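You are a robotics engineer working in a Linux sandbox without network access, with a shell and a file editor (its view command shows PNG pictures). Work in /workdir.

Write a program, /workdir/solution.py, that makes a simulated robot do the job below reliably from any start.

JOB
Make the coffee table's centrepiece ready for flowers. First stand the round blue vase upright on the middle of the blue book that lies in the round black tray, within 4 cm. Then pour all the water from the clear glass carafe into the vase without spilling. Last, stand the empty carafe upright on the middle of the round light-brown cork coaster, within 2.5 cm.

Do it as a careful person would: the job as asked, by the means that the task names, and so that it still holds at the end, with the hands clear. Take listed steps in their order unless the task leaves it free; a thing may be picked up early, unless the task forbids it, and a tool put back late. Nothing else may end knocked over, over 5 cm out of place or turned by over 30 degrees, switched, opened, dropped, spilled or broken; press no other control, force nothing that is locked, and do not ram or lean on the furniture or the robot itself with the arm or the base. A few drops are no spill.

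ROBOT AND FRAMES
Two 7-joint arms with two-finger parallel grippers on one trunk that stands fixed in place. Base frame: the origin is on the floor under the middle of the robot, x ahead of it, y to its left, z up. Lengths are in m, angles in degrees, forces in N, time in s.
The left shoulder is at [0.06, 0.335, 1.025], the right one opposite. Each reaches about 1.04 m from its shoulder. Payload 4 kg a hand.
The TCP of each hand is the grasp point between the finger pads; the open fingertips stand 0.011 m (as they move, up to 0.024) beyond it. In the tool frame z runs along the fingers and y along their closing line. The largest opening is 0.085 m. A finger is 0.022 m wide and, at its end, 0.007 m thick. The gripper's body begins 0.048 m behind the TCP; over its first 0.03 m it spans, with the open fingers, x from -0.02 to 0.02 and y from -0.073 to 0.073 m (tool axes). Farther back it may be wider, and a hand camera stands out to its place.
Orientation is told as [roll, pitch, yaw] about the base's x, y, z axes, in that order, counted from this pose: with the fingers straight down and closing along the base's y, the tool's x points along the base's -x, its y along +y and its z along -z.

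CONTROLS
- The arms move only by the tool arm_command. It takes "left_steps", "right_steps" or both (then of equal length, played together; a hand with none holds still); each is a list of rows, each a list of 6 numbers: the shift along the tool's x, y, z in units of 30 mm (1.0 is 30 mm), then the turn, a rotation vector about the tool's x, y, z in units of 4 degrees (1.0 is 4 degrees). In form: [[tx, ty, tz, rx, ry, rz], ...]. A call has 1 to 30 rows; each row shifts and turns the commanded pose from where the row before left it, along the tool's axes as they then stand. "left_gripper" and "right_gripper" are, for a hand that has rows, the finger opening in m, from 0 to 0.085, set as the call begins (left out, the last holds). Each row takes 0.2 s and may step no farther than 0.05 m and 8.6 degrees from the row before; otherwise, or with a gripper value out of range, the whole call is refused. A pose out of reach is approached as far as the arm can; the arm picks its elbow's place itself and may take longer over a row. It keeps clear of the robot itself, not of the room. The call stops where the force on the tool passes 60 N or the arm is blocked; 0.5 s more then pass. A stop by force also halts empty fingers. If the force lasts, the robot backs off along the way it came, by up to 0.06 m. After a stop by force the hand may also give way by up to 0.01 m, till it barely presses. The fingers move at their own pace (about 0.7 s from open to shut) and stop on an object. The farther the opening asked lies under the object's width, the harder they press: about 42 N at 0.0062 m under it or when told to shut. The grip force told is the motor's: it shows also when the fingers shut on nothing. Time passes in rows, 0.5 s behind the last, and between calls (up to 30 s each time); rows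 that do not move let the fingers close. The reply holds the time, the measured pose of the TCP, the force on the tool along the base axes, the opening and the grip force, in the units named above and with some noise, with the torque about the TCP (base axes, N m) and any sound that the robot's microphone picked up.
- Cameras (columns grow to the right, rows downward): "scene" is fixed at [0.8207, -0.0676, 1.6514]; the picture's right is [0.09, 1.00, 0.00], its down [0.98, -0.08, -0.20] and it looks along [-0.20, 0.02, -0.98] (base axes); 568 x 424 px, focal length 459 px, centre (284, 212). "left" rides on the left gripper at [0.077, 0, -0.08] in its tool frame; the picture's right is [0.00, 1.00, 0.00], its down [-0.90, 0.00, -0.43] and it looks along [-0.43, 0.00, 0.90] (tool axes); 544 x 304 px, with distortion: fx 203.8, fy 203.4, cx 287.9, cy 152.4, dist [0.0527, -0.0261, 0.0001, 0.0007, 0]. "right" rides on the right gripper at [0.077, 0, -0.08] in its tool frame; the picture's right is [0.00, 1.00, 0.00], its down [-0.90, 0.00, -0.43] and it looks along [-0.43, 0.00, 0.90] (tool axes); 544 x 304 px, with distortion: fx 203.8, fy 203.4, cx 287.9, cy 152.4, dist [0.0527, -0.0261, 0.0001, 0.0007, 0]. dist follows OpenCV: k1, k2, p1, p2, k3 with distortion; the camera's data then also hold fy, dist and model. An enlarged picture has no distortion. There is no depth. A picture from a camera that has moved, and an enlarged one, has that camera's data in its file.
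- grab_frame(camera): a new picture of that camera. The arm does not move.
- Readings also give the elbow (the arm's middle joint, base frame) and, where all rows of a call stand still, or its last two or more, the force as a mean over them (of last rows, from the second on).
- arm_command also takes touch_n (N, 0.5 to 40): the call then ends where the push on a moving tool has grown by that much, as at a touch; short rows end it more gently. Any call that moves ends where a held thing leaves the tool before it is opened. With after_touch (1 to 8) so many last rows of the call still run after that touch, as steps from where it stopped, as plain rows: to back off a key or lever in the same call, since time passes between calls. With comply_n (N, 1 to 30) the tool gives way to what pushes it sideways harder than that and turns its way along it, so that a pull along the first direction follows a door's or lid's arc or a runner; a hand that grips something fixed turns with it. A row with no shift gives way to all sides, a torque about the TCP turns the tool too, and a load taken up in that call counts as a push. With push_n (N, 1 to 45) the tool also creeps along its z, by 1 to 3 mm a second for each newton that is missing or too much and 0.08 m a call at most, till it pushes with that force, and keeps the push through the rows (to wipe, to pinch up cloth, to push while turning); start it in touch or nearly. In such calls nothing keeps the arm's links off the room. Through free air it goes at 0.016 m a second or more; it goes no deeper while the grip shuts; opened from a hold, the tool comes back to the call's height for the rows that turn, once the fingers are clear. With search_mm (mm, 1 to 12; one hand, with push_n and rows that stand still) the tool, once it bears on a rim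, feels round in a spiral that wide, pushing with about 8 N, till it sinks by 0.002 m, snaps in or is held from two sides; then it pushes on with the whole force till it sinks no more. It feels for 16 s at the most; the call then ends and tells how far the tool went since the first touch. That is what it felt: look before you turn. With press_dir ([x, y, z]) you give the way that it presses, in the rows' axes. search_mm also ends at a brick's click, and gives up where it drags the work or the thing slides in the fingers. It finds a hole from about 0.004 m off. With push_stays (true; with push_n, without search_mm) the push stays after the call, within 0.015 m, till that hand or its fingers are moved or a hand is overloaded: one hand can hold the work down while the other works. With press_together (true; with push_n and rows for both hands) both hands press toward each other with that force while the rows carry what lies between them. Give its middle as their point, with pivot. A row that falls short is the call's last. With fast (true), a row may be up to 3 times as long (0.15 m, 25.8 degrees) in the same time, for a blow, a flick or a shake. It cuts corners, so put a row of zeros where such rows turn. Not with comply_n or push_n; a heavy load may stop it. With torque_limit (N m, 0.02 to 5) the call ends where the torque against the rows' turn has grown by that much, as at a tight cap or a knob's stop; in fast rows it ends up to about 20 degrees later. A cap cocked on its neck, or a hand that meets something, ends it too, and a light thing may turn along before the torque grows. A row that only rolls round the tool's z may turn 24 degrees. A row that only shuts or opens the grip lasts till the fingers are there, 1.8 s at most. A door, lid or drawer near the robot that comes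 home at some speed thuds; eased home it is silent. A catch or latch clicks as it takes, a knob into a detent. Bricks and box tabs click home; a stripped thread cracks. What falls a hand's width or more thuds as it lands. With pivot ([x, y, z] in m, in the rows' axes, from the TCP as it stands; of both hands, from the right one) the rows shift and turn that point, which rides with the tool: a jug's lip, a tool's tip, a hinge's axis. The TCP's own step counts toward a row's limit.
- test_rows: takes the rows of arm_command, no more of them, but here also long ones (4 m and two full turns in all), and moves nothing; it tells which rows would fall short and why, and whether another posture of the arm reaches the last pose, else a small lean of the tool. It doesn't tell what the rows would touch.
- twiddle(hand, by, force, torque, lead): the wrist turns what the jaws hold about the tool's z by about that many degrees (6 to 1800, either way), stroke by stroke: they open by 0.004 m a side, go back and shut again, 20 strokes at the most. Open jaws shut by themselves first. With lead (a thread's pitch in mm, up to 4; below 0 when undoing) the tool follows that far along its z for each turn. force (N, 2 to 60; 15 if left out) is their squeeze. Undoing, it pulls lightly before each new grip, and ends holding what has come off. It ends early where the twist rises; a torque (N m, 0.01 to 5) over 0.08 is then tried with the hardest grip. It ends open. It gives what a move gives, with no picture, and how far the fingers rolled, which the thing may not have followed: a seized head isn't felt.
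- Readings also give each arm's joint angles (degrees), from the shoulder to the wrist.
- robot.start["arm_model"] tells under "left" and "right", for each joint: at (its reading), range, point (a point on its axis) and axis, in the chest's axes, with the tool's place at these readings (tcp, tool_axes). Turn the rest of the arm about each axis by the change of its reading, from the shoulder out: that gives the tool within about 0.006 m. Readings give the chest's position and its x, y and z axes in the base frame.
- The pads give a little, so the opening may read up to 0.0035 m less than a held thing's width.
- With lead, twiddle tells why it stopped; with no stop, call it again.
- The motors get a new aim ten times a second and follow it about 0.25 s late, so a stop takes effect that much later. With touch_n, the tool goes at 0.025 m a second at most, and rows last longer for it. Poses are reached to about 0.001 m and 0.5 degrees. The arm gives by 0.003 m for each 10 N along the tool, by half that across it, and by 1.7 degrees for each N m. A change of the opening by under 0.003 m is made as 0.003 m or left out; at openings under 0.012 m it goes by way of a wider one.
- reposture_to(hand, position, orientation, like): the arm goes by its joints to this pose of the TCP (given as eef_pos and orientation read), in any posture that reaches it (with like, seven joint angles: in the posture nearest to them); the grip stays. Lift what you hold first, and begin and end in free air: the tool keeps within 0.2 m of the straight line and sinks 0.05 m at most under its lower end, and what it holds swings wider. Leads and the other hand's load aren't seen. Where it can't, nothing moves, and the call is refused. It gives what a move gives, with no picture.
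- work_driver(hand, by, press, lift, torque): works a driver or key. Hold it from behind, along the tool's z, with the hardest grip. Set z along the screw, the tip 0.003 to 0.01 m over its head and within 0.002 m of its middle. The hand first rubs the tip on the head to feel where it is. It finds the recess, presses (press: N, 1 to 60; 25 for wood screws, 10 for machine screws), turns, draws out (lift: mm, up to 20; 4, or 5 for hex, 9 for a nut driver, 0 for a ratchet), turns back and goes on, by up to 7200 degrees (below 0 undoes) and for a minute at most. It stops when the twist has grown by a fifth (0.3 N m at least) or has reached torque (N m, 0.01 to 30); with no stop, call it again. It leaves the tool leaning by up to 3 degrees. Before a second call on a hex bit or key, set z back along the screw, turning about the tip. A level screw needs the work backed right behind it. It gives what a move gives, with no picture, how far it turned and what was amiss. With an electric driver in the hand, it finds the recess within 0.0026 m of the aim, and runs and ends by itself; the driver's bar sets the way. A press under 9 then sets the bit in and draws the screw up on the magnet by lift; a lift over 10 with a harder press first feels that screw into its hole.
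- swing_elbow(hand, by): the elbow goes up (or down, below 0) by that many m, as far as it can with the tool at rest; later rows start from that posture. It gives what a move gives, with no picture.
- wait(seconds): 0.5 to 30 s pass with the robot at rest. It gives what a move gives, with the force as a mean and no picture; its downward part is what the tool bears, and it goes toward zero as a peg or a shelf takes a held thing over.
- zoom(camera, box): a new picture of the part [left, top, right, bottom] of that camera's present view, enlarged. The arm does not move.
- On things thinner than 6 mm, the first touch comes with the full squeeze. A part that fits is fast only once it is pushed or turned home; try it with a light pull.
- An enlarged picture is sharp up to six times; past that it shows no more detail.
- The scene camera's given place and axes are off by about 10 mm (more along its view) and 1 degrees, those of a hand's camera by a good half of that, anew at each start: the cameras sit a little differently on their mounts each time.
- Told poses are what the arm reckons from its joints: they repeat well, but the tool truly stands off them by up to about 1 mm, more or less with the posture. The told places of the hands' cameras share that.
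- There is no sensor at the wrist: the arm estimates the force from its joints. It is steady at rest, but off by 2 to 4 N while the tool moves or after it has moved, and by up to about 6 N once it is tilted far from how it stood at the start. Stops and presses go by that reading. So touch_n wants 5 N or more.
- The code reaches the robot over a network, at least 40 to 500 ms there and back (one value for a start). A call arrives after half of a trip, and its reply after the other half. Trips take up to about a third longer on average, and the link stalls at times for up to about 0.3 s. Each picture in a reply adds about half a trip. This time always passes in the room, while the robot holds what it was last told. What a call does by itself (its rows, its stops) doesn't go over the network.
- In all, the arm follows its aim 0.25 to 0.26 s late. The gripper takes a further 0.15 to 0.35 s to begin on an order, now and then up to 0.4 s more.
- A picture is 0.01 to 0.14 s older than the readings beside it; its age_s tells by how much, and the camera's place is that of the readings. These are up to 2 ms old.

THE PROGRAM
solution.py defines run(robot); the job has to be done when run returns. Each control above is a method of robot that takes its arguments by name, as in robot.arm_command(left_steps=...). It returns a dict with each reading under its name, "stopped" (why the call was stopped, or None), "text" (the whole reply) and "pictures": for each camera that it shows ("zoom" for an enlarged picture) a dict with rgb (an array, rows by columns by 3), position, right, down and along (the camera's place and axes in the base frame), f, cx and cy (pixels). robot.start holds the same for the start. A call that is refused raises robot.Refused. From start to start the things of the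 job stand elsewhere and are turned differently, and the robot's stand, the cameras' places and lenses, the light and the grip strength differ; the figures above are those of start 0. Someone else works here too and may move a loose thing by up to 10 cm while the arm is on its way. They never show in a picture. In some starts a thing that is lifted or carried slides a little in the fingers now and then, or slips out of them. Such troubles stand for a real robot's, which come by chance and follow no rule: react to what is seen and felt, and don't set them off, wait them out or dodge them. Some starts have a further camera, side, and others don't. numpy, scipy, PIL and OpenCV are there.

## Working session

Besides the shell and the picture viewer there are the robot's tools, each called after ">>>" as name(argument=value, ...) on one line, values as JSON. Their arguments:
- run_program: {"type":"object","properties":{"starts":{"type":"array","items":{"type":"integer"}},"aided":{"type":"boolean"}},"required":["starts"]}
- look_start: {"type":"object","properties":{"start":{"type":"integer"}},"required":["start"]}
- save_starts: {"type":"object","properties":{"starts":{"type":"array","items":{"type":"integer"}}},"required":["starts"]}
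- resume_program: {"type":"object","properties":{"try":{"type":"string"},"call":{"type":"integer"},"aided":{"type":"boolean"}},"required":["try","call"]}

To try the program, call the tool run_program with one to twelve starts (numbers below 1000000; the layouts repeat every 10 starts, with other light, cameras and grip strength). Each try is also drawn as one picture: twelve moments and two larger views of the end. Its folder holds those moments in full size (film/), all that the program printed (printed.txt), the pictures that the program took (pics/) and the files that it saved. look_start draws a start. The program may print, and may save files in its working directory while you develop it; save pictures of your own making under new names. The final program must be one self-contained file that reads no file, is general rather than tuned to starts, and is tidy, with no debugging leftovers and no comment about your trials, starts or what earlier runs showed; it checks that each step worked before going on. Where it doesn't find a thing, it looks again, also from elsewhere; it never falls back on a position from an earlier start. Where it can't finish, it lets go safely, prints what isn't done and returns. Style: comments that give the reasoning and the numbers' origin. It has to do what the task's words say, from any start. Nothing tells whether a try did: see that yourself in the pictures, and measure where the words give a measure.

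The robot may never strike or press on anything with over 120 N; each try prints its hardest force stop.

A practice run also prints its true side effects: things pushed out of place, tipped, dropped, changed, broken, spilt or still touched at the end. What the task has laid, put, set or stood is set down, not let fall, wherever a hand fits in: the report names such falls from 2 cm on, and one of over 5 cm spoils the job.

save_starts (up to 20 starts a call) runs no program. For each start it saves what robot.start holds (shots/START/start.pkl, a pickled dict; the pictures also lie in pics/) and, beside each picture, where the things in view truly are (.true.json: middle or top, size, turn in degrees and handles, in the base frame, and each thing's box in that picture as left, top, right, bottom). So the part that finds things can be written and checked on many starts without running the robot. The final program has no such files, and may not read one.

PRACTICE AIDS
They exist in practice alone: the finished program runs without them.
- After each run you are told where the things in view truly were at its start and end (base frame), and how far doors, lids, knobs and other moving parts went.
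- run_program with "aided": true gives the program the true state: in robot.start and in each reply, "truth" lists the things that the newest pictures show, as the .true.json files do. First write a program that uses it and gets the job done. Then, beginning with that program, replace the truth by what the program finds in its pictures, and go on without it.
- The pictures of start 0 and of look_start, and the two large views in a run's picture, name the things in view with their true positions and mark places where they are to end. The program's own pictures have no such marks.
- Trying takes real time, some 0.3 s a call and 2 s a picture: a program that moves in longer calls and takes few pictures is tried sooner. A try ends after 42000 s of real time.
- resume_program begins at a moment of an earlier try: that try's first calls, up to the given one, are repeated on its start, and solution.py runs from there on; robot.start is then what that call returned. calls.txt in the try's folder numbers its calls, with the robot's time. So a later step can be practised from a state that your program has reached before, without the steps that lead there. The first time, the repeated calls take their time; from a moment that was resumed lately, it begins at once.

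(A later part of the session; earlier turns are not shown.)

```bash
    Job(robot).run()
E
cat > dev/hooks.py <<'E'


# ---- development hooks
import time as _time
np.set_printoptions(precision=1,suppress=True,linewidth=200)
_N={'round vase':'vase','hardback book':'book','carafe':'carafe','coaster':'coaster'}
_S={'t':0,'truth':{},'n':0}
def _log(*a): print(f"[{_S['n']:3d} {_S['t']:5.1f}]",*a,flush=True)
def _true(name):
    t=_S['truth'].get(name)
    return None if t is None else np.r_[t['centre'][:2],t['centre'][2]-HEIGHT[name]/2]
def _err(name,p):
    t=_true(name); return (p*1000).round() if t is None else f'err {(p-t)*1000}'
class _Spy:
    def __init__(s,r):
        s._r=r; s.start=r.start; s.Refused=r.Refused; s._note(r.start)
    def _note(s,rep):
        _S['t']=rep.get('time',_S['t'])
        for t in rep.get('truth') or []:
            if t['name'] in _N:
                n=_N[t['name']]; old=_S['truth'].get(n); job=_S.get('job')
                if old and job and np.linalg.norm(np.subtract(old['centre'],t['centre']))>0.004 and not any(a.held==n for a in job.arms.values()): _log('TRUTH MOVED',n,old['centre'],t['centre'],t['tilt'])
                _S['truth'][n]=t
    def __getattr__(s,k):
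        f=getattr(s._r,k)
        def g(**a):
            _S['n']+=1
            try: rep=f(**a)
            except s.Refused as e: _log('REFUSED',k,e); raise
            s._note(rep)
            if k=='test_rows':
                if 'fall short' in rep['text']: _log('test',rep['text'][:170])
            elif k not in('grab_frame','zoom'):
                x=[l[:110] for l in rep['text'].split('\n') if not l.startswith(('left','right','chest','time'))]
                if x: _log(k,x)
            return rep
        return g
def _wrap(cls,name,after):
    f=getattr(cls,name)
    def g(self,*a,**k):
        r=f(self,*a,**k); after(self,r,*a,**k); return r
    setattr(cls,name,g)
_fit=fit
def fit(*a,**k):
    r=_fit(*a,**k); _S['fit']=r
    if a[1]=='vase' and a[3]==0.024 and any(x.held=='carafe' for x in _S['job'].arms.values()): _log('aim',_err('vase',r[0]),'shift',(r[0]-a[2])*1000,round(r[1],2))
    return r
_wrap(Room,'look',lambda s,r,names,cameras=None:_log('look',*[f'{n} {_err(n,s.places[n])}' for n in names if n in s.places],'MISSING' if r else '',r or ''))
_wrap(Room,'calibrate',lambda s,r:_log('mounts',[(a.mount-MOUNT)*1000 for a in s.arms.values()]))
_wrap(Job,'look_closely',lambda s,r,arm,name:_log('close',name,r,_err(name,_S['fit'][0]),round(_S['fit'][1],2)))
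_wrap(Job,'choose_grasp',lambda s,r,name:(_S.update(dip=r[1]),_log('GRASP',name,r[0].hand,r[1])))
_wrap(Job,'bring_to_vase',lambda s,r,arm:_log('style',np.array(r)))
_wrap(Job,'water_seen',lambda s,r,*a:_log('water',round(r,3)))
def _hold(s,r,arm,*a,**k):
    n=arm.held; v=arm.pose@arm.hold; t=_S['truth'].get(n); d=np.linalg.inv(hold_at(n,_S['dip']))@arm.hold
    e='' if t is None else f"centre err {(carried(v,HEIGHT[n]/2*UP)[0]-t['centre'])*1000} true tilt {t['tilt']}"
    _log('hold rim',(carried(d,HEIGHT[n]*UP)[0]-HEIGHT[n]*UP)*1000,f"pitch {np.degrees(d[0,2]):.1f} q {_S['fit'][1]:.2f} tilt {tilt_of(v):.0f}",e,'w',arm.read('width')*1000,arm.read('finger_force'),'F',arm.read('contact_force'))
_wrap(Job,'check_hold',_hold)
def _mv(s,r,way,pace):
    d,a=difference(s.pose,way[-1])
    if len(way)>1 or d>0.003: _log(s.hand,'at',(s.pose[:3,3]*1000).round(),f'miss {d*1000:.1f} {a:.1f}','q',s.read('joint angles').round())
_wrap(Arm,'move',_mv)
_lg=Job.let_go
def _let(s,arm):
    if arm.held: _log('release foot',(arm.pose@arm.hold)[:3,3]*1000,_S['truth'].get(arm.held,{}).get('foot_top_z'),'F',arm.read('contact_force'))
    _lg(s,arm)
Job.let_go=_let
if DRY:
    def _tip(self,arm,style):
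        _log('dry pour ok',arm.can_go(pouring(arm.hold,self.places['vase'],style,[*tilts_between(0,128,10),*tilts_between(128,0,10)]))); self.poured=True; return True
    Job.tip=_tip
    _ws=Job.water_seen
    Job.water_seen=lambda s,*a:_ws(s,*a)*(not s.poured)
def run(robot):
    _S['job']=j=Job(_Spy(robot)); t=_time.time(); j.run()
    if not DRY:
        v=j.room.view('scene')
        for n,h in (('book',0.27),('carafe',0.09)):
            p=j.places[n]+HEIGHT[n]/2*UP; u=v.project(p); r=h/v.pixel_size(p)
            robot.zoom(camera='scene',box=[int(x) for x in (*np.maximum(u-r,0),*np.minimum(u+r,v.size))])
    print('real',round(_time.time()-t),'cpu',round(_time.process_time())); print((' '*150+'\n')*20)
E
cat > dev/build.sh <<'E'
#!/bin/bash
cd /workdir
cat src/[a-e]_*.py > solution.py
case $1 in dry) (echo "DRY=True"; cat dev/hooks.py) >> solution.py;; wet) (echo "DRY=False"; cat dev/hooks.py) >> solution.py;; esac
python3 -m py_compile solution.py; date
E
chmod +x dev/build.sh; dev/build.sh dry
```

```text
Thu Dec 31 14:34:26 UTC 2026
```

>>> run_program(starts=[0], aided=true)

```text
start 0: the program ran to its end; ended at 113 s after 80 calls; force stops 0; side effects: none; picture: runs/009_start0/film.png
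truly, at the start (base frame, m): round vase middle [0.629, -0.159, 0.525], turned -14.0 degrees; hardback book middle [0.695, 0.2, 0.446], turned 28.0 degrees; carafe middle [0.909, -0.22, 0.555], turned 162.0 degrees; coaster middle [0.722, -0.349, 0.433], turned 41.0 degrees
truly, at the end (base frame, m): round vase middle [0.694, 0.219, 0.552], turned 4.0 degrees; hardback book middle [0.695, 0.2, 0.446], turned 28.0 degrees; carafe middle [0.714, -0.354, 0.561], turned 169.0 degrees; coaster middle [0.723, -0.348, 0.433], turned 41.0 degrees
truly, parts that move: blue book cover turns from 0 (shut) to 178 (open) degrees: -0 at the start, -0 to -0 on the way, -0 at the end
```

```bash
cd /workdir; d=$(ls -d runs/*|tail -1); grep -v '^ *$' $d/printed.txt
```

```text
[  0   0.0] mounts [array([-0.6, -1.7, -6.9]), array([-3.4, -4.1,  3.6])]
[  3  17.7] look book err [2. 5. 0.] coaster err [2.4 2.5 0. ] vase err [ 1.  4. -0.] carafe err [ 3.5  3.5 -0. ]  
[  3  17.7] GRASP vase left 45
[  5  25.0] TRUTH MOVED vase [0.629, -0.159, 0.525] [0.663, -0.191, 0.526] 1
[  5  25.0] left at [605. -82. 678.] miss 2.3 0.3 q [  0.  77. -40.  88.  36.  -3.  31.]
[  6  25.0] TRUTH MOVED vase [0.663, -0.191, 0.526] [0.669, -0.196, 0.525] 0
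[  6  25.0] look carafe err [ 3.5  3.5 -0. ]  
[  7  25.0] TRUTH MOVED vase [0.669, -0.196, 0.525] [0.687, -0.213, 0.525] 0
[  7  25.0] close vase False err [-36.5  58.5  -0. ] 0.14
Something has been moved; looking for the vase again.
[ 10  29.2] look book err [2. 5. 0.] coaster err [2.4 3.1 0. ] vase err [ 2.5  3.  -0. ] carafe err [ 3.5  3.5 -0. ]  
[ 12  32.4] left at [ 645. -146.  675.] miss 1.2 0.2 q [ 20.  73. -22.  80.  20. -11.  16.]
[ 13  32.4] look carafe err [ 3.5  3.5 -0. ]  
[ 14  32.4] close vase True err [-0.5 -3.  -0. ] 0.58
[ 16  35.4] close vase True err [ 0. -2. -0.] 0.58
[ 19  39.5] hold rim [ 0.2 -0.2  0.5] pitch -0.0 q 0.68 tilt 0 centre err [ 0.9 -1.1  1.4] true tilt 0 w 73.1 41.8 F [1.5 1.3 1.7]
[ 21  41.1] hold rim [ 0.2 -0.2  0.5] pitch -0.0 q 0.68 tilt 0 centre err [ 0.3 -1.4  0.8] true tilt 0 w 73.1 41.0 F [-1.  -0.1 -8.7]
[ 23  44.1] look book err [1.3 1.  0. ]  
[ 24  44.1] look carafe err [ 2. -2. -0.]  
[ 26  50.2] left at [694. 202. 737.] miss 3.0 0.3 q [-24.  65. -35. 100.  36.  -9.  21.]
[ 27  50.2] look book err [2.3 0.3 0. ]  
[ 28  50.2] hold rim [ 1.2  1.8 -6.3] pitch -0.0 q 0.54 tilt 0 centre err [ 0.  -6.   3.4] true tilt 5 w 73.1 41.1 F [-1.5 -0.2 -8.3]
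[ 30  52.4] hold rim [ 1.2  1.8 -6.5] pitch -0.0 q 0.52 tilt 0 centre err [ 0.8 -7.   1.9] true tilt 5 w 73.1 41.5 F [-1.3  1.5 -7.3]
[ 32  55.6] arm_command ['stopped in row 6 (left hand): the force on the tool changed by as much as was asked; the commanded pose now li']
[ 33  57.0] arm_command ['stopped in row 4 (left hand): the force on the tool changed by as much as was asked; the commanded pose now li']
[ 33  57.0] release foot [695.9 201.8 462.1] [0.454, 0.656] F [-1.3  0.2 -5.1]
[ 34  58.4] TRUTH MOVED vase [0.696, 0.208, 0.555] [0.695, 0.213, 0.553] 2
[ 35  61.4] TRUTH MOVED vase [0.695, 0.213, 0.553] [0.694, 0.219, 0.552] 0
[ 38  65.7] look book err [1.8 1.  0. ] coaster err [-0.1 -2.5  0. ] vase err [-0.5  3.5 -0. ] carafe err [ 2. -2. -0.]  
[ 38  65.7] GRASP carafe right 30
[ 40  71.8] right at [ 823. -259.  729.] miss 1.2 0.3 q [-20.  74. -29.  87.  25. -28.  20.]
[ 41  71.8] look vase err [-0.5  3.5 -0. ]  
[ 42  71.8] close carafe True err [-2.  -0.5 -0. ] 0.54
[ 44  74.8] close carafe True err [-1.3  0.  -0. ] 0.51
[ 47  79.3] hold rim [ 2.  -0.   0.8] pitch 0.0 q 0.45 tilt 0 centre err [ 0.6 -0.1  1.4] true tilt 0 w 56.7 40.9 F [-1.2 -0.2 -1.1]
[ 49  81.0] hold rim [ 2.  -0.   0.8] pitch 0.0 q 0.46 tilt 1 centre err [0.7 0.  1.2] true tilt 1 w 56.7 41.3 F [  0.1  -0.4 -10.3]
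[ 51  83.3] hold rim [1.5 0.  0.5] pitch 0.0 q 0.42 tilt 1 centre err [-0.1 -0.4  0.7] true tilt 0 w 56.7 41.4 F [ -0.4   0.4 -11.1]
[ 51  83.3] water 0.258
[ 52  83.3] look book err [-0.5 -2.5  0. ] vase err [-2.5  0.5 -0. ]  
[ 54  88.0] right at [682.  74. 774.] miss 1.6 0.3 q [ 27.  63. -15.  98. -19. -44.  22.]
[ 55  88.0] look book err [ 0.8 -1.8  0. ] vase err [-2.5  0.5 -0. ]  
[ 55  88.0] style [ 60.   86.4 171.4]
[ 56  88.0] dry pour ok True
[ 58  93.2] right at [ 907. -220.  769.] miss 1.9 0.5 q [-14.  75. -31.  68.  28. -12.  13.]
[ 59  93.2] hold rim [ 4.2  0.  -0.7] pitch 0.0 q 0.47 tilt 0 centre err [4.8 2.  0.6] true tilt 3 w 56.300000000000004 40.0 F [-1.5  1.1 -8.9]
[ 59  93.2] water 0.303
[ 62  93.2] look coaster err [-0.1 -2.5  0. ] MISSING ['coaster']
[ 63  93.2] look vase err [-2.5  0.5 -0. ]  
[ 65  96.8] right at [ 718. -353.  770.] miss 0.8 0.4 q [-44.  70. -37. 104.  46. -26.  18.]
[ 68  96.8] look coaster err [-0.1 -2.5  0. ] MISSING ['coaster']
[ 69  96.8] hold rim [ 4.5 -0.2  0. ] pitch 0.0 q 0.43 tilt 0 centre err [5.7 1.7 2.1] true tilt 2 w 56.300000000000004 39.9 F [ -2.1   0.9 -10. ]
[ 71  99.3] hold rim [ 4.5 -0.2  0. ] pitch 0.0 q 0.46 tilt 0 centre err [5.  2.4 0.6] true tilt 2 w 56.300000000000004 40.3 F [-1.6 -0.3 -9.5]
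[ 73 102.8] arm_command ['stopped in row 7 (right hand): the force on the tool changed by as much as was asked; the commanded pose now l']
[ 73 102.8] release foot [ 722.8 -350.2  438.2] [0.435, 0.689] F [-0.3  1.3 -5.6]
[ 74 105.1] TRUTH MOVED carafe [0.718, -0.353, 0.562] [0.714, -0.354, 0.561] 0
[ 80 111.7] look book err [-0.5 -2.5  0. ] coaster err [-1.1 -3.5  0. ] vase err [-2.   0.5 -0. ] carafe err [-1.5  0.  -0. ]  
Done: the vase is on the book, filled, and the carafe on the coaster.
real 233 cpu 12
```

```bash
cd /workdir && ls && wc -l src/* dev/* && cat dev/build.sh && cat src/a_head.py src/b_vision.py
```

```text
__pycache__
dev
pics
runs
shots
solution.py
src
start0
     99 src/a_head.py
    278 src/b_vision.py
    220 src/c_arm.py
    120 src/d_room.py
    378 src/e_job.py
      5 dev/build.sh
     11 dev/cam.py
     18 dev/e1.py
     24 dev/e2.py
     47 dev/e3.py
     18 dev/e4.py
     81 dev/hooks.py
     28 dev/kin.py
     60 dev/lib0.py
   5205 dev/m1.png
   9574 dev/m2.png
   8656 dev/m3.png
     16 dev/montage.py
     16 dev/t1.py
     27 dev/t2.py
     19 dev/t3.py
     17 dev/t4.py
     19 dev/t5.py
     15 dev/t6.py
     28 dev/t7.py
  24979 total
#!/bin/bash
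cd /workdir
cat src/[a-e]_*.py > solution.py
case $1 in dry) (echo "DRY=True"; cat dev/hooks.py) >> solution.py;; wet) (echo "DRY=False"; cat dev/hooks.py) >> solution.py;; esac
python3 -m py_compile solution.py; date
"""Stand the vase on the book, pour the carafe into it, stand the carafe on the coaster.

Things are found by matching their known outlines to the pictures.  The fixed cameras give
their rough places; the camera of the working hand, calibrated on that hand's own finger
pads, gives the last millimetres and tells how a vessel sits in the grip.  Both vessels are
round and are taken by the neck, so the hand's heading is free at every step and is chosen
for reach and clearance.

Lengths are in m and angles in degrees.  A thing's place is the middle of its underside.
A pose is a 4 x 4 matrix in the base frame.
"""
import itertools

import cv2
import numpy as np
from scipy.optimize import least_squares
from scipy.spatial.transform import Rotation

UP = np.array([0.0, 0.0, 1.0])
HANDS = ("left", "right")

# Sizes of the furniture and of the things.  The outlines (height, radius) of the two
# vessels were measured in side views.
TABLE_Z = 0.43
BOOK_Z = TABLE_Z + 0.005            # the tray's floor is 5 mm thick
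BOOK_SIZE = (0.27, 0.21, 0.022)
TRAY_HEIGHT = 0.121                 # to the top of its handles
COASTER_RADIUS, COASTER_HEIGHT = 0.05, 0.006
OUTLINE = {
    "vase": np.array([(0, .036), (.015, .044), (.035, .056), (.055, .065), (.075, .0685),
                      (.09, .066), (.1, .062), (.12, .052), (.14, .0415), (.155, .034),
                      (.162, .033), (.17, .034), (.19, .037)]),
    "carafe": np.array([(0, .047), (.01, .049), (.11, .049), (.125, .046), (.15, .038),
                        (.18, .028), (.197, .027), (.215, .029), (.25, .037)]),
}
HEIGHT = {"vase": 0.19, "carafe": 0.25, "book": BOOK_SIZE[2], "coaster": COASTER_HEIGHT}
RIM_RADIUS = 0.0365                 # outside, the same on both vessels


class Trouble(Exception):
    """A step did not work out; the job is taken up again from what is then seen."""


# ---------------------------------------------------------------------------- geometry

def pose(position, axes=np.eye(3)):
    result = np.eye(4)
    result[:3, :3], result[:3, 3] = axes, position
    return result


def shifted(frame, shift):
    return pose(frame[:3, 3] + shift, frame[:3, :3])


def carried(frames, points):
    """Points given in each of the frames (..., 4, 4), in base coordinates (..., n, 3)."""
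    return points @ np.swapaxes(frames[..., :3, :3], -1, -2) + frames[..., None, :3, 3]


def turn(axis, angle):
    return Rotation.from_rotvec(np.asarray(axis) * angle, degrees=True).as_matrix()


def level(heading):
    """The level unit vector(s) of a heading."""
    a = np.radians(heading)
    return np.stack([np.cos(a), np.sin(a), np.zeros_like(a)], -1)


def heading_of(vector):
    return np.degrees(np.arctan2(vector[1], vector[0]))


def apart(a, b):
    """Level distance between two places."""
    return float(np.hypot(a[0] - b[0], a[1] - b[1]))


def tilt_of(frame):
    return float(np.degrees(np.arccos(np.clip(frame[2, 2], -1, 1))))


def difference(a, b):
    """Distance and angle between two poses."""
    angle = Rotation.from_matrix(a[:3, :3].T @ b[:3, :3]).magnitude()
    return np.linalg.norm(b[:3, 3] - a[:3, 3]), np.degrees(angle)


def ring(radius, height, count=48):
    return radius * level(np.arange(count) * 360 / count) + height * UP


def lattice(spans, step):
    """All points of a grid about zero that reaches +-spans."""
    counts = np.round(np.asarray(spans) / step).astype(int)
    axes = [np.arange(-n, n + 1) * step for n in counts]
    return np.stack(np.meshgrid(*axes, indexing="ij"), -1).reshape(-1, len(axes))


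# ------------------------------------------------------------------------------ vision

# The hand camera's nominal place and its axes (right, down, along) in the tool frame.
MOUNT = np.array([0.077, 0.0, -0.08])
MOUNT_AXES = turn([0, 1, 0], -25.5) @ turn(UP, 90)


class View:
    """A picture with its camera.  Colours are kept as logarithms, so that differences
    between them depend neither on the light nor on the camera's colour cast."""

    def __init__(self, picture):
        self.picture = picture
        self.position = np.array(picture["position"], float)
        told = np.array([picture[key] for key in ("right", "down", "along")], float)
        self.axes = Rotation.from_matrix(told.T).as_matrix()
        self.rgb = np.asarray(picture["rgb"], np.float32)
        self.size = np.array(self.rgb.shape[1::-1])
        self.blurred = {}

    def project(self, points):
        c = self.picture
        x, y, z = np.moveaxis((points - self.position) @ self.axes, -1, 0)
        z = np.maximum(z, 1e-3)
        x, y = x / z, y / z
        if c.get("dist") is not None:
            k1, k2, p1, p2, k3 = c["dist"]
            x, y = np.clip(x, -3, 3), np.clip(y, -3, 3)
            r = np.minimum(x * x + y * y, 2.6)   # beyond the picture the polynomial folds back
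            gain = 1 + r * (k1 + r * (k2 + r * k3))
            x, y = (x * gain + 2 * p1 * x * y + p2 * (r + 2 * x * x),
                    y * gain + p1 * (r + 2 * y * y) + 2 * p2 * x * y)
        return np.stack([c["f"] * x + c["cx"], c.get("fy", c["f"]) * y + c["cy"]], -1)

    def shows(self, points):
        pixels = self.project(points)
        return np.all((pixels > 0) & (pixels < self.size), -1)

    def pixel_size(self, point):
        return max((point - self.position) @ self.axes[:, 2], 0.04) / self.picture["f"]

    def colours(self, points, blur):
        """Log red, green and blue at points (m, n, 3); NaN outside the picture."""
        sigma = 0.6 * 1.5 ** round(np.log(max(blur, 0.6) / 0.6) / np.log(1.5))
        if sigma not in self.blurred:
            # The 12 grey levels keep the grain of dark parts from looking like edges.
            self.blurred[sigma] = np.log(cv2.GaussianBlur(self.rgb, (0, 0), sigma) + 12)
        pixels = (self.project(points) - 0.5).astype(np.float32)
        found = cv2.remap(self.blurred[sigma], pixels, None, cv2.INTER_LINEAR,
                          borderValue=(np.nan,) * 3)
        return np.moveaxis(found, -1, 0)


def light(colours):
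    return colours.mean(0)


def blue(colours):
    return colours[2] - colours[0]


def yellow(colours):
    """High on cork, low on the pinkish wood."""
    return colours[1] - 0.35 * colours[0] - 0.65 * colours[2]


def vote(contrast, full):
    """Mean evidence (-1 to 1) along an outline.  It levels off at the contrast `full`, so
    that a short strong edge of something else cannot outweigh a whole faint outline."""
    return np.nan_to_num(np.tanh(contrast / full)).mean(-1)


def in_batches(score, candidates):
    return np.concatenate([score(candidates[i:i + 4000]) for i in range(0, len(candidates), 4000)])


def climb(score, start, spans, step, finest):
    """Coarse-to-fine grid search of score(candidates, step); gives the best and its score."""
    best, spans = np.asarray(start, float), np.asarray(spans, float)
    while True:
        candidates = best + lattice(spans, step)
        scores = in_batches(lambda batch: score(batch, step), candidates)
        best = candidates[np.argmax(scores)]
        if step <= finest:
            return best, float(scores.max())
        spans, step = np.where(spans > 0, 1.5 * step, 0), step / 2


def vase_contour(eye):
    """Points, with outward normals, where rays from `eye` graze a vase at the origin."""
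    heights, radii = OUTLINE["vase"].T
    z = np.linspace(0.005, 0.188, 500)
    r = np.convolve(np.interp(np.pad(z, 12, "reflect", reflect_type="odd"), heights, radii),
                    np.ones(25) / 25, "valid")
    slope = np.gradient(r, z)
    cosine = (r + slope * (eye[2] - z)) / max(np.hypot(*eye[:2]), 1e-6)
    # Seen from above the contour runs round the belly, seen from the side it runs upward:
    # take points evenly both in angle and in height.
    belly = np.flatnonzero((z > 0.03) & (z < 0.105))
    grazing = [(i, np.degrees(np.arccos(cosine[i]))) for i in range(0, len(z), 25)
               if abs(cosine[i]) < 1]
    for angle in np.arange(5, 180, 10):
        crossings = np.flatnonzero(np.diff(np.sign(cosine[belly] - np.cos(np.radians(angle)))))
        grazing += [(belly[i], angle) for i in crossings[:1]]
    points, normals = list(ring(RIM_RADIUS, 0.189, 36)), list(ring(1, 0, 36))
    for (i, angle), side in itertools.product(grazing, (1, -1)):
        outward = level(heading_of(eye) + side * angle)
        point = r[i] * outward + z[i] * UP
        if not behind_mouth(point, eye, RIM_RADIUS + 0.001):
            points.append(point)
            normals.append((outward - slope[i] * UP) / np.hypot(1, slope[i]))
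    return np.array(points), np.array(normals)


def behind_mouth(points, eye, radius):
    """Whether the rays to these points pass the vase's top within `radius` of its axis."""
    share = (HEIGHT["vase"] - points[..., 2:]) / (eye[2] - points[..., 2:] + 1e-9)
    return np.linalg.norm((points + share * (eye - points))[..., :2], axis=-1) < radius


def match_vase(view, places, step):
    """A blue body that stands out along its contour, and a dark throat."""
    middle = places.mean(0)
    eye, pixel = view.position - middle, view.pixel_size(middle + 0.17 * UP)
    gap = max(step, 1.2 * pixel)

    def at(points):
        return view.colours(places[:, None] + points, 0.5 * gap / pixel)

    points, normals = vase_contour(eye)
    inside, outside = at(points - gap * normals), at(points + gap * normals)
    # The vase is bluer than wood and tray, and darker than the blue book.
    contour = np.maximum(blue(inside) - blue(outside), outside[1] - inside[1])
    contour *= np.clip(blue(inside) / 0.3, 0, 1)
    # The dark ends at the narrowest of the neck, or at the rim where that hides the neck.
    neck, outward = ring(0.027, 0.16), ring(1, 0)
    throat = np.where(behind_mouth(neck, eye, 0.0325)[:, None], neck, ring(0.0325, 0.19))
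    dark = at(throat + gap * outward)[2] - at(throat - gap * outward)[2]
    return 0.6 * vote(contour, 0.6) + 0.4 * vote(dark, 0.6)


def match_rim(view, centres, outward, step):
    """The carafe's rim: the cut edge of its 3 mm wall shows as a dark line."""
    pixel = view.pixel_size(centres.mean(0))
    gap = max(0.0015 + 1.5 * pixel, 1.5 * step)
    inner, line, outer = (light(view.colours(centres[:, None] + (0.035 + d) * outward,
                                             max(0.5 * step, 0.0005) / pixel))
                          for d in (-gap, 0, gap))
    return vote(np.maximum(np.minimum(inner, outer) - line, -0.03), 0.25)


def water_contrast(view, places):
    """How much greyer than its surroundings the water in the carafe's foot is."""
    blur = 0.003 / view.pixel_size(places.mean(0))
    inside, outside = (blue(view.colours(places[:, None] + ring(r, 0.027, 24), blur))
                       for r in (0.033, 0.062))
    return vote(inside - outside, 0.12)


def match_carafe(view, places, step):
    return match_rim(view, places + HEIGHT["carafe"] * UP, ring(1, 0, 72), step)


def all_round(contrast):
    """The weaker of each two opposite points of a ring: a straight edge scores nothing."""
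    return np.minimum(*np.split(contrast, 2, axis=-1))


def match_coaster(view, places, step):
    """A disc yellower than the wood on all sides; the rug has much the same colour."""
    pixel = view.pixel_size(places.mean(0))
    gap = max(step, 1.5 * pixel, 0.002)
    core, inside, outside = (
        yellow(view.colours(places[:, None] + ring(r, COASTER_HEIGHT), 0.5 * gap / pixel))
        for r in (0.025, COASTER_RADIUS - gap, COASTER_RADIUS + gap))
    return (0.3 * vote(inside - outside, 0.15)
            + 0.7 * vote(all_round(np.minimum(core, inside) - outside), 0.06))


def match_book(view, candidates, step):
    """A bright oblong on the black tray.  Candidates are x, y and the turn, the turn as the
    arc that it makes at 0.15 m, so that one grid step suits all three."""
    places = np.c_[candidates[:, :2], np.full(len(candidates), BOOK_Z + BOOK_SIZE[2])]
    pixel = view.pixel_size(places.mean(0))
    gap = max(step, 1.5 * pixel)
    run, ends = np.linspace(-0.9, 0.9, 12), np.ones(12)
    edge = np.concatenate([np.c_[run, ends], np.c_[run, -ends], np.c_[ends, run], np.c_[-ends, run]])
    yaw = np.degrees(candidates[:, 2] / 0.15)
    axes = np.stack([level(yaw), level(yaw + 90)], 1)
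    inside, outside = (
        view.colours(places[:, None] + edge * (np.array(BOOK_SIZE[:2]) / 2 + d) @ axes,
                     0.5 * gap / pixel)[2] for d in (-gap, gap))
    return vote(inside - outside, 0.8)


def glimpse(view, name, places):
    """A cheap sign of a thing, for sweeping the whole table."""
    blur = 0.004 / view.pixel_size(places.mean(0))

    def at(radius, height):
        return view.colours(places[:, None] + ring(radius, height, 16), blur)

    if name == "vase":
        body = at(0.047, 0.13)
        return (vote(blue(body) - 0.3, 0.3)
                + vote(np.minimum(body[2] - at(0.008, 0.18)[2], blue(body)), 0.6)
                + vote(blue(body) - blue(at(0.1, 0.075)), 0.6))
    if name == "book":
        cover = at(0.09, BOOK_SIZE[2])
        return vote(blue(cover) - 0.1, 0.3) + vote(cover[2] - at(0.18, 0)[2], 0.8)
    if name == "coaster":
        return vote(all_round(yellow(at(0.036, 0)) - yellow(at(0.062, 0))), 0.06)
    return (match_rim(view, places + HEIGHT[name] * UP, ring(1, 0, 24), 0.003)
            + 0.3 * water_contrast(view, places))


def fit(view, name, guess, reach, rise=0.0):
    """The best place within `reach` (and `rise` in height) of a guess, and its score."""
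    pixel = view.pixel_size(guess + HEIGHT[name] * UP)
    if name == "book":
        def score(candidates, step):
            return match_book(view, candidates, step)
        best, quality = climb(score, [*guess[:2], 0], [reach, reach, 0.24], 0.012, 0.001)
        return np.array([*best[:2], BOOK_Z]), quality
    match, step = {"vase": (match_vase, 0.004), "carafe": (match_carafe, 0.002),
                   "coaster": (match_coaster, 0.005)}[name]
    return climb(lambda places, s: match(view, places, s), guess, [reach, reach, rise],
                 step, max(pixel / 3, 0.00025))


def sweep(view, name, middle, spans):
    """The likeliest places of a thing in a region, best first, each with its score."""
    places = middle + lattice([*spans, 0], 0.003 if name == "carafe" else 0.008)
    places = places[view.shows(places + HEIGHT[name] * UP)]
    if not len(places):
        return []
    signs = in_batches(lambda batch: glimpse(view, name, batch), places)
    found = []
    for _ in range(3):
        peak = places[np.argmax(signs)]
        found.append(fit(view, name, peak, {"book": 0.05, "carafe": 0.008}.get(name, 0.025)))
        signs[np.linalg.norm(places - peak, axis=1) < 0.04] = -9
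    return sorted(found, key=lambda item: -item[1])


def find_mount(pictures):
    """The hand camera's true place in the tool frame, from where the open pads show.

    The told place is off by some 5 mm, which is all the room that the open fingers leave
    beside the vase.  Each edge is given by its ends and the way from its dark to its
    bright side: the pad against the room, and the pad's bright metal back.
    """
    inner, back, outer, side, tip, root = 0.0425, 0.0438, 0.05, 0.011, 0.011, -0.0265
    edges = [((-side, inner, -0.02), (-side, inner, 0.009), (0, -1, 0)),
             ((-0.009, inner, tip), (0.009, inner, tip), (0, -1, 0)),
             ((side, 0.0435, tip), (side, 0.049, tip), (0.8, 0, 0.6)),
             ((side, back, -0.024), (side, back, 0.008), (0, 1, 0)),
             ((side, 0.045, root), (side, 0.049, root), (0.7, 0, 0.7)),
             ((side, outer, -0.024), (side, outer, -0.004), (0, -1, 0))]
    points = np.concatenate([np.linspace(a, b, 6) for a, b, _ in edges])
    normals = np.repeat([n for _, _, n in edges], 6, 0)
    points, normals = (np.concatenate([a, a * [1, -1, 1]]) for a in (points, normals))
    views = [View(picture) for picture in pictures]
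    for view in views:
        view.position, view.axes = np.zeros(3), MOUNT_AXES

    def score(mounts, step):
        gap, pixel = max(step, 0.0007), 0.0005
        total = 0
        for view in views:
            dark, bright = (light(view.colours(points + d * normals - mounts[:, None],
                                               0.5 * gap / pixel)) for d in (-gap, gap))
            total = total + vote(bright - dark, 0.5)
        return total / len(views)

    return climb(score, MOUNT, [0.0195] * 3, 0.0015, 0.0002)
```

```bash
cd /workdir && cat src/c_arm.py src/d_room.py
```

```text
# -------------------------------------------------------------------------------- arms

OPEN = 0.085
# Most that a row (0.2 s) may shift and turn the tool.
BRISK, STEADY, GENTLE = (0.04, 7.0), (0.025, 4.0), (0.01, 2.0)
# Balls (x, y, z, radius; tool frame) that cover the open fingers, palm, wrist and cameras.
HAND_BALLS = np.array([(0, y * side, z, r) for side in (1, -1) for y, z, r in
                       [(.047, 0, .016), (.055, -.04, .022), (.05, -.085, .026)]]
                      + [(0, 0, -.095, .04), (0, 0, -.15, .048), (0, 0, -.22, .048),
                         (.082, 0, -.091, .024), (.06, 0, -.15, .045), (-.047, 0, -.105, .028)])
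OUT_OF_REACH = 100.0                # cost of a way that cannot be gone


def tool_axes(heading, dip):
    """Fingers along `heading`, `dip` below level, closing level, with the camera on top."""
    return turn(UP, heading) @ turn([0, 1, 0], 90 + dip) @ turn(UP, 180)


def resample(ways, shares, pace):
    """Poses at the given shares (0 to 1) of each of the ways (m, n, 4, 4), and the ways'
    lengths in rows at that pace."""
    count = len(ways)
    shifts = np.diff(ways[..., :3, 3], axis=1)
    turns = np.swapaxes(ways[:, :-1, :3, :3], -1, -2) @ ways[:, 1:, :3, :3]
    turns = Rotation.from_matrix(turns.reshape(-1, 3, 3)).as_rotvec().reshape(count, -1, 3)
    rows = 1e-9 + np.maximum(np.linalg.norm(shifts, axis=-1) / pace[0],
                             np.degrees(np.linalg.norm(turns, axis=-1)) / pace[1])
    ends = np.cumsum(rows, 1)
    wanted = ends[:, -1:] * shares
    leg = np.arange(count)[:, None], (wanted[..., None] > ends[:, None, :-1]).sum(-1)
    part = (1 - (ends[leg] - wanted) / rows[leg])[..., None]
    poses = ways[leg]
    poses[..., :3, 3] += part * shifts[leg]
    poses[..., :3, :3] = poses[..., :3, :3] @ Rotation.from_rotvec(
        (part * turns[leg]).reshape(-1, 3)).as_matrix().reshape(count, -1, 3, 3)
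    return poses, ends[:, -1]


def rows_through(poses):
    """The rows of arm_command that lead from the first pose through the others."""
    steps = np.linalg.inv(poses[:-1]) @ poses[1:]
    turns = Rotation.from_matrix(steps[:, :3, :3]).as_rotvec(degrees=True)
    return np.c_[steps[:, :3, 3] / 0.03, turns / 4].tolist()


def gap_to(name, place, points):
    """Distance from points to a standing vessel, taken as a stack of discs."""
    away = np.linalg.norm(points[..., :2] - place[:2], axis=-1)
    gap = np.full(away.shape, np.inf)
    for height in np.linspace(0, HEIGHT[name], 12):
        radius = np.interp(height, *OUTLINE[name].T)
        gap = np.minimum(gap, np.hypot(np.maximum(away - radius, 0),
                                       points[..., 2] - place[2] - height))
    return gap


class Arm:
    def __init__(self, robot, hand):
        self.robot, self.hand, self.reply = robot, hand, robot.start
        self.side = 1 if hand == "left" else -1
        self.mount = MOUNT
        self.held = None            # the name of the vessel in the grip
        self.hold = None            # its pose in the tool frame; its x is the hand's heading
        model = robot.start["arm_model"][hand]
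        chest = pose(robot.start["chest position"], np.transpose(robot.start["chest axes"]))
        self.zero, self.limits = np.array(model["at"]), np.transpose(model["range"])
        self.pivots = carried(chest, np.array(model["point"]))
        axes = np.array(model["axis"]) @ chest[:3, :3].T
        self.axes = axes / np.linalg.norm(axes, axis=1, keepdims=True)
        self.tool = chest @ pose(model["tcp"], np.transpose(model["tool_axes"]))
        self.shoulder = self.pivots[1]

    def read(self, key):
        return np.array(self.reply[f"{self.hand}_{key}"], float)

    @property
    def pose(self):
        told = Rotation.from_euler("xyz", self.read("orientation"), degrees=True).as_matrix()
        return pose(self.read("eef_pos"), told @ np.diag([-1.0, 1.0, -1.0]))

    def headings(self, place, spread=90, step=15):
        """Headings to try at a place, about the line from the shoulder."""
        return heading_of(place - self.shoulder) + np.arange(-spread, spread + 1, step)

    # Planning

    def forward(self, joints):
        """Tool poses, joint points and joint axes for joint angles (m, 7)."""
        frame = np.tile(np.eye(4), (len(joints), 1, 1))
        points, axes = [], []
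        for pivot, axis, angle in zip(self.pivots, self.axes, np.radians(joints - self.zero).T):
            points.append(frame[:, :3, :3] @ pivot + frame[:, :3, 3])
            axes.append(frame[:, :3, :3] @ axis)
            link = np.tile(np.eye(4), (len(joints), 1, 1))
            link[:, :3, :3] = Rotation.from_rotvec(angle[:, None] * axis).as_matrix()
            link[:, :3, 3] = pivot - link[:, :3, :3] @ pivot
            frame = frame @ link
        return frame @ self.tool, np.stack(points, 1), np.stack(axes, 1)

    def strain(self, joints):
        """How deep (0 to +-1) each joint is in the last 40 degrees before a stop."""
        return (joints - np.clip(joints, self.limits[0] + 40, self.limits[1] - 40)) / 40

    def follow(self, joints, goals):
        """Take joint angles (m, 7) to nearby poses by the least motion, leaning away from the
        stops, much as the robot does.  Gives the angles, the joint points and the miss."""
        for attempt in range(4):
            tool, points, axes = self.forward(joints)
            twist = Rotation.from_matrix(goals[:, :3, :3] @ np.swapaxes(tool[:, :3, :3], 1, 2))
            miss = np.c_[goals[:, :3, 3] - tool[:, :3, 3], 0.3 * twist.as_rotvec()]
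            if attempt == 3:
                return joints, points, np.linalg.norm(miss, axis=1)
            effect = np.concatenate([np.cross(axes, tool[:, None, :3, 3] - points), 0.3 * axes], 2)
            jacobian = np.swapaxes(effect, 1, 2)
            ease = -0.1 * (attempt == 0) * self.strain(joints)[..., None]
            change = ease + effect @ np.linalg.solve(jacobian @ effect + 2e-4 * np.eye(6),
                                                     miss[..., None] - jacobian @ ease)
            joints = np.clip(joints + np.clip(np.degrees(change[..., 0]), -25, 25), *self.limits)

    def costs(self, plans, obstacles):
        """Rate plans by nearness to joint stops, nearness to things, and length.  A plan is a
        list of legs, a leg a list of poses; `obstacles` has a {name: place} for each leg."""
        count = len(plans)
        joints = np.tile(self.read("joint angles"), (count, 1))
        here = np.tile(self.pose, (count, 1, 1, 1))
        balls = HAND_BALLS
        if self.held:
            skin = np.concatenate([ring(np.interp(z, *OUTLINE[self.held].T), z, 10)
                                   for z in (0, 0.075, 0.125)])
            balls = np.r_[balls, np.c_[carried(self.hold, skin), np.full(len(skin), 0.004)]]
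        radii = np.r_[balls[:, 3], [0.06] * 3]      # and the elbow, the forearm and the wrist
        total = np.zeros(count)
        for legs, things in zip(zip(*plans), obstacles):
            ways = np.concatenate([here, np.array(legs)], 1)
            rows = resample(ways, np.ones(1), BRISK)[1]
            steps = int(rows.max() / 1.3) + 1
            poses = resample(ways, np.arange(1, steps + 1) / steps, BRISK)[0]
            worst, gap = np.zeros(count), np.full(count, np.inf)
            for goals in np.swapaxes(poses, 0, 1):
                joints, points, miss = self.follow(joints, goals)
                worst = np.maximum(worst, (self.strain(joints) ** 2).sum(1)
                                   + (miss > 0.003) * OUT_OF_REACH * (0.1 + miss))
                body = np.concatenate([carried(goals, balls[:, :3]), points[:, 3:6]], 1)
                for name, place in things.items():
                    gap = np.minimum(gap, (gap_to(name, place, body) - radii).min(1))
            total += (worst + 0.01 * rows + 4 * np.clip(1 - gap / 0.06, 0, 1) ** 2
                      + OUT_OF_REACH * (gap < 0.006))
            here = ways[:, -1:]
        return total

    def can_go(self, way):
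        rows = rows_through(np.array([self.pose, *way]))
        try:
            reply = self.robot.test_rows(**{f"{self.hand}_steps": rows})
        except self.robot.Refused:
            return False
        return f"{self.hand} hand would fall short" not in reply

    def choose(self, plans, obstacles, extra=0.0):
        """The index of the cheapest plan that the robot itself says it can follow."""
        costs = self.costs(plans, obstacles) + extra
        for index in np.argsort(costs)[:40]:
            if costs[index] < OUT_OF_REACH and self.can_go(sum(plans[index], [])):
                return index
        raise Trouble(f"the {self.hand} arm finds no clear way")

    # Moving

    def command(self, rows, **options):
        self.reply = self.robot.arm_command(**{f"{self.hand}_steps": rows}, **options)
        # Shut fingers read under 40 mm only when neither neck is between them.
        if self.held and self.read("width") < 0.04:
            name, self.held = self.held, None
            raise Trouble(f"the {name} has slipped out of the fingers")
        return self.reply["stopped"]

    def move(self, way, pace):
        """Go through the poses, easing in and out so that nothing sloshes or swings."""
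        ways = np.array([[self.pose, *way]])
        length = resample(ways, np.ones(1), pace)[1][0]
        calls = int(length / 27) + 1
        count = int(length / calls) + 3
        speeds = np.minimum(np.minimum(np.arange(count), np.arange(count)[::-1]) + 1, 3)
        for call in range(calls):
            poses = resample(ways, (call + np.cumsum(speeds) / speeds.sum()) / calls, pace)[0][0]
            stopped = self.command(rows_through(np.array([self.pose, *poses])))
            distance, angle = difference(self.pose, poses[-1])
            if stopped or distance > 0.015 or angle > 4:
                raise Trouble(f"the {self.hand} hand did not get through: {stopped or 'short'}")

    def settle(self, goal):
        """Take out what is left of a move's error."""
        distance, angle = difference(self.pose, goal)
        if distance > 0.0015 or angle > 1:
            self.move([goal], GENTLE)

    def grip(self, width):
        self.command([[0.0] * 6] * 2, **{f"{self.hand}_gripper": width})

    def park(self):
        """Hold the hand high and off to its own side, camera on top.  The joint angles asked
        for put the wrist joints mid-range, which leaves them room to pour either way."""
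        for swing, reach in itertools.product((40, 25, 55), (0.6, 0.68)):
            goal = pose(self.shoulder + reach * level(self.side * swing) - 0.1 * UP,
                        tool_axes(self.side * (swing - 25), 35))
            if difference(self.pose, goal)[0] < 0.01:
                return
            angles = Rotation.from_matrix(goal[:3, :3] @ np.diag([-1.0, 1.0, -1.0]))
            try:
                self.reply = self.robot.reposture_to(
                    hand=self.hand, position=goal[:3, 3].tolist(),
                    orientation=angles.as_euler("xyz", degrees=True).tolist(),
                    like=[-swing, 40, 0, 115, 0, -35, 0])
            except self.robot.Refused:
                continue
            if not self.reply["stopped"]:
                return
        raise Trouble(f"the {self.hand} arm cannot get out of the way")


# -------------------------------------------------------------------- where things are

# The part of the table's plane that the arms can work in: its middle and half its sides.
WORK_MIDDLE, WORK_SPANS = (0.68, 0.0), (0.45, 0.75)
# Scores that tell a thing from anything else in view (other things reach 0.25, a tray handle
# 0.39 as a rim; the thing itself 0.5 to 1), and the lower one that will do, partly hidden
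# as it may be, at the very place where it is expected.
SURE = {"vase": 0.35, "book": 0.5, "carafe": 0.45, "coaster": 0.4}
LIKELY = 0.27
# The height of what a fit mostly goes by.
SEEN_AT = dict(HEIGHT, vase=0.13)


class Room:
    def __init__(self, robot, arms):
        self.robot, self.arms = robot, arms
        self.fixed = [name for name in ("scene", "side") if name in robot.start["pictures"]]
        self.corrections = {camera: np.zeros(6) for camera in self.fixed}
        self.anchors = {camera: [] for camera in self.fixed}    # (point, pixel, doubt in m)
        self.places = {}
        self.sightings = {}         # name: (fixed camera, pixel, the place it took that for)

    def view(self, camera, picture=None, correction=None):
        """A view, by default a new one, with the camera's pose put right."""
        view = View(picture or self.robot.grab_frame(camera=camera)["pictures"][camera])
        if camera in self.arms:
            arm = self.arms[camera]
            view.position = arm.read("eef_pos") + view.axes @ MOUNT_AXES.T @ arm.mount
        else:
            correction = self.corrections[camera] if correction is None else correction
            view.position = view.position + correction[:3]
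            view.axes = turn(correction[3:], 1) @ view.axes
        return view

    def search(self, view, name):
        """The thing's place if this view shows it for sure, else None."""
        middle = np.array([*WORK_MIDDLE, BOOK_Z if name == "book" else TABLE_Z])
        for place, score in sweep(view, name, middle, WORK_SPANS)[:1]:
            floor = self.floor_under(name, place)
            if floor != place[2]:
                place, score = fit(view, name, np.array([*place[:2], floor]), 0.04)
            if score > SURE[name]:
                return place
        return None

    def floor_under(self, name, place):
        if name == "book":
            return BOOK_Z
        for base, reach in (("book", 0.16), ("coaster", COASTER_RADIUS)):
            if name in OUTLINE and base in self.places and apart(place, self.places[base]) < reach:
                return self.places[base][2] + HEIGHT[base]
        return TABLE_Z

    def anchor(self, camera, point, pixel, doubt):
        """Note that a fixed camera shows a known point at a pixel, and fit its pose anew.
        The told pose counts as good to 12 mm and 1 degree."""
        self.anchors[camera].append((point, pixel, doubt))
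        points, pixels, doubts = (np.array(column) for column in zip(*self.anchors[camera]))

        def misfit(correction):
            view = self.view(camera, self.robot.start["pictures"][camera], correction)
            error = (view.project(points) - pixels) * view.pixel_size(point) / doubts[:, None]
            return np.r_[error.ravel(), correction[:3] / 0.012, correction[3:]]

        self.corrections[camera] = least_squares(misfit, self.corrections[camera]).x

    def calibrate(self):
        """From the pictures of the start, which are all of one moment: the hand cameras by
        their fingers, then the fixed cameras by what the hand cameras see."""
        pictures = self.robot.start["pictures"]
        for hand, arm in self.arms.items():
            arm.mount = find_mount([pictures[hand]])[0]
        views = {camera: self.view(camera, pictures[camera]) for camera in (*self.fixed, *HANDS)}
        for name, camera in itertools.product(HEIGHT, self.fixed):
            rough = self.search(views[camera], name)
            if rough is None:
                continue
            pixel = views[camera].project(rough + SEEN_AT[name] * UP)
            for hand in HANDS:
                place, score = fit(views[hand], name, rough, 0.06)
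                whole = views[hand].shows(place + ring(0.17 if name == "book" else 0.05, 0)).all()
                if score > SURE[name] and whole:
                    # Half a degree at the camera, and more where the ray falls flat.
                    ray = place + SEEN_AT[name] * UP - views[hand].position
                    self.anchor(camera, place + SEEN_AT[name] * UP, pixel,
                                0.01 * (ray @ ray) / abs(ray[2]))

    def measured(self, name, place):
        """Take a close look's result, and let the fixed camera learn from it."""
        camera, pixel, seen = self.sightings.pop(name, (None, None, None))
        if camera and apart(seen, place) < 0.015:       # else it was moved in between
            self.anchor(camera, place + SEEN_AT[name] * UP, pixel, 0.0015)
        self.places[name] = place

    def look(self, names, cameras=None):
        """Look for these things, camera by camera.  Gives the names of those not seen."""
        missing = list(names)
        for camera in cameras or (*self.fixed, *HANDS):
            if not missing:
                break
            view = self.view(camera)
            for name in list(missing):
                place = self.search(view, name)
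                if place is not None:
                    # Far hand views are the least exact: they only tell of real moves.
                    if camera in self.fixed:
                        pixel = view.project(place + SEEN_AT[name] * UP)
                        self.sightings[name], self.places[name] = (camera, pixel, place), place
                    elif name not in self.places or apart(place, self.places[name]) > 0.02:
                        self.places[name] = place
                elif name not in self.places or fit(view, name, self.places[name], 0.008)[1] < LIKELY:
                    continue
                missing.remove(name)
        return missing

    def vessels(self, but=None):
        """What stands tall enough to be in a hand's way."""
        return {name: self.places[name] for name in OUTLINE if name != but and name in self.places}
```

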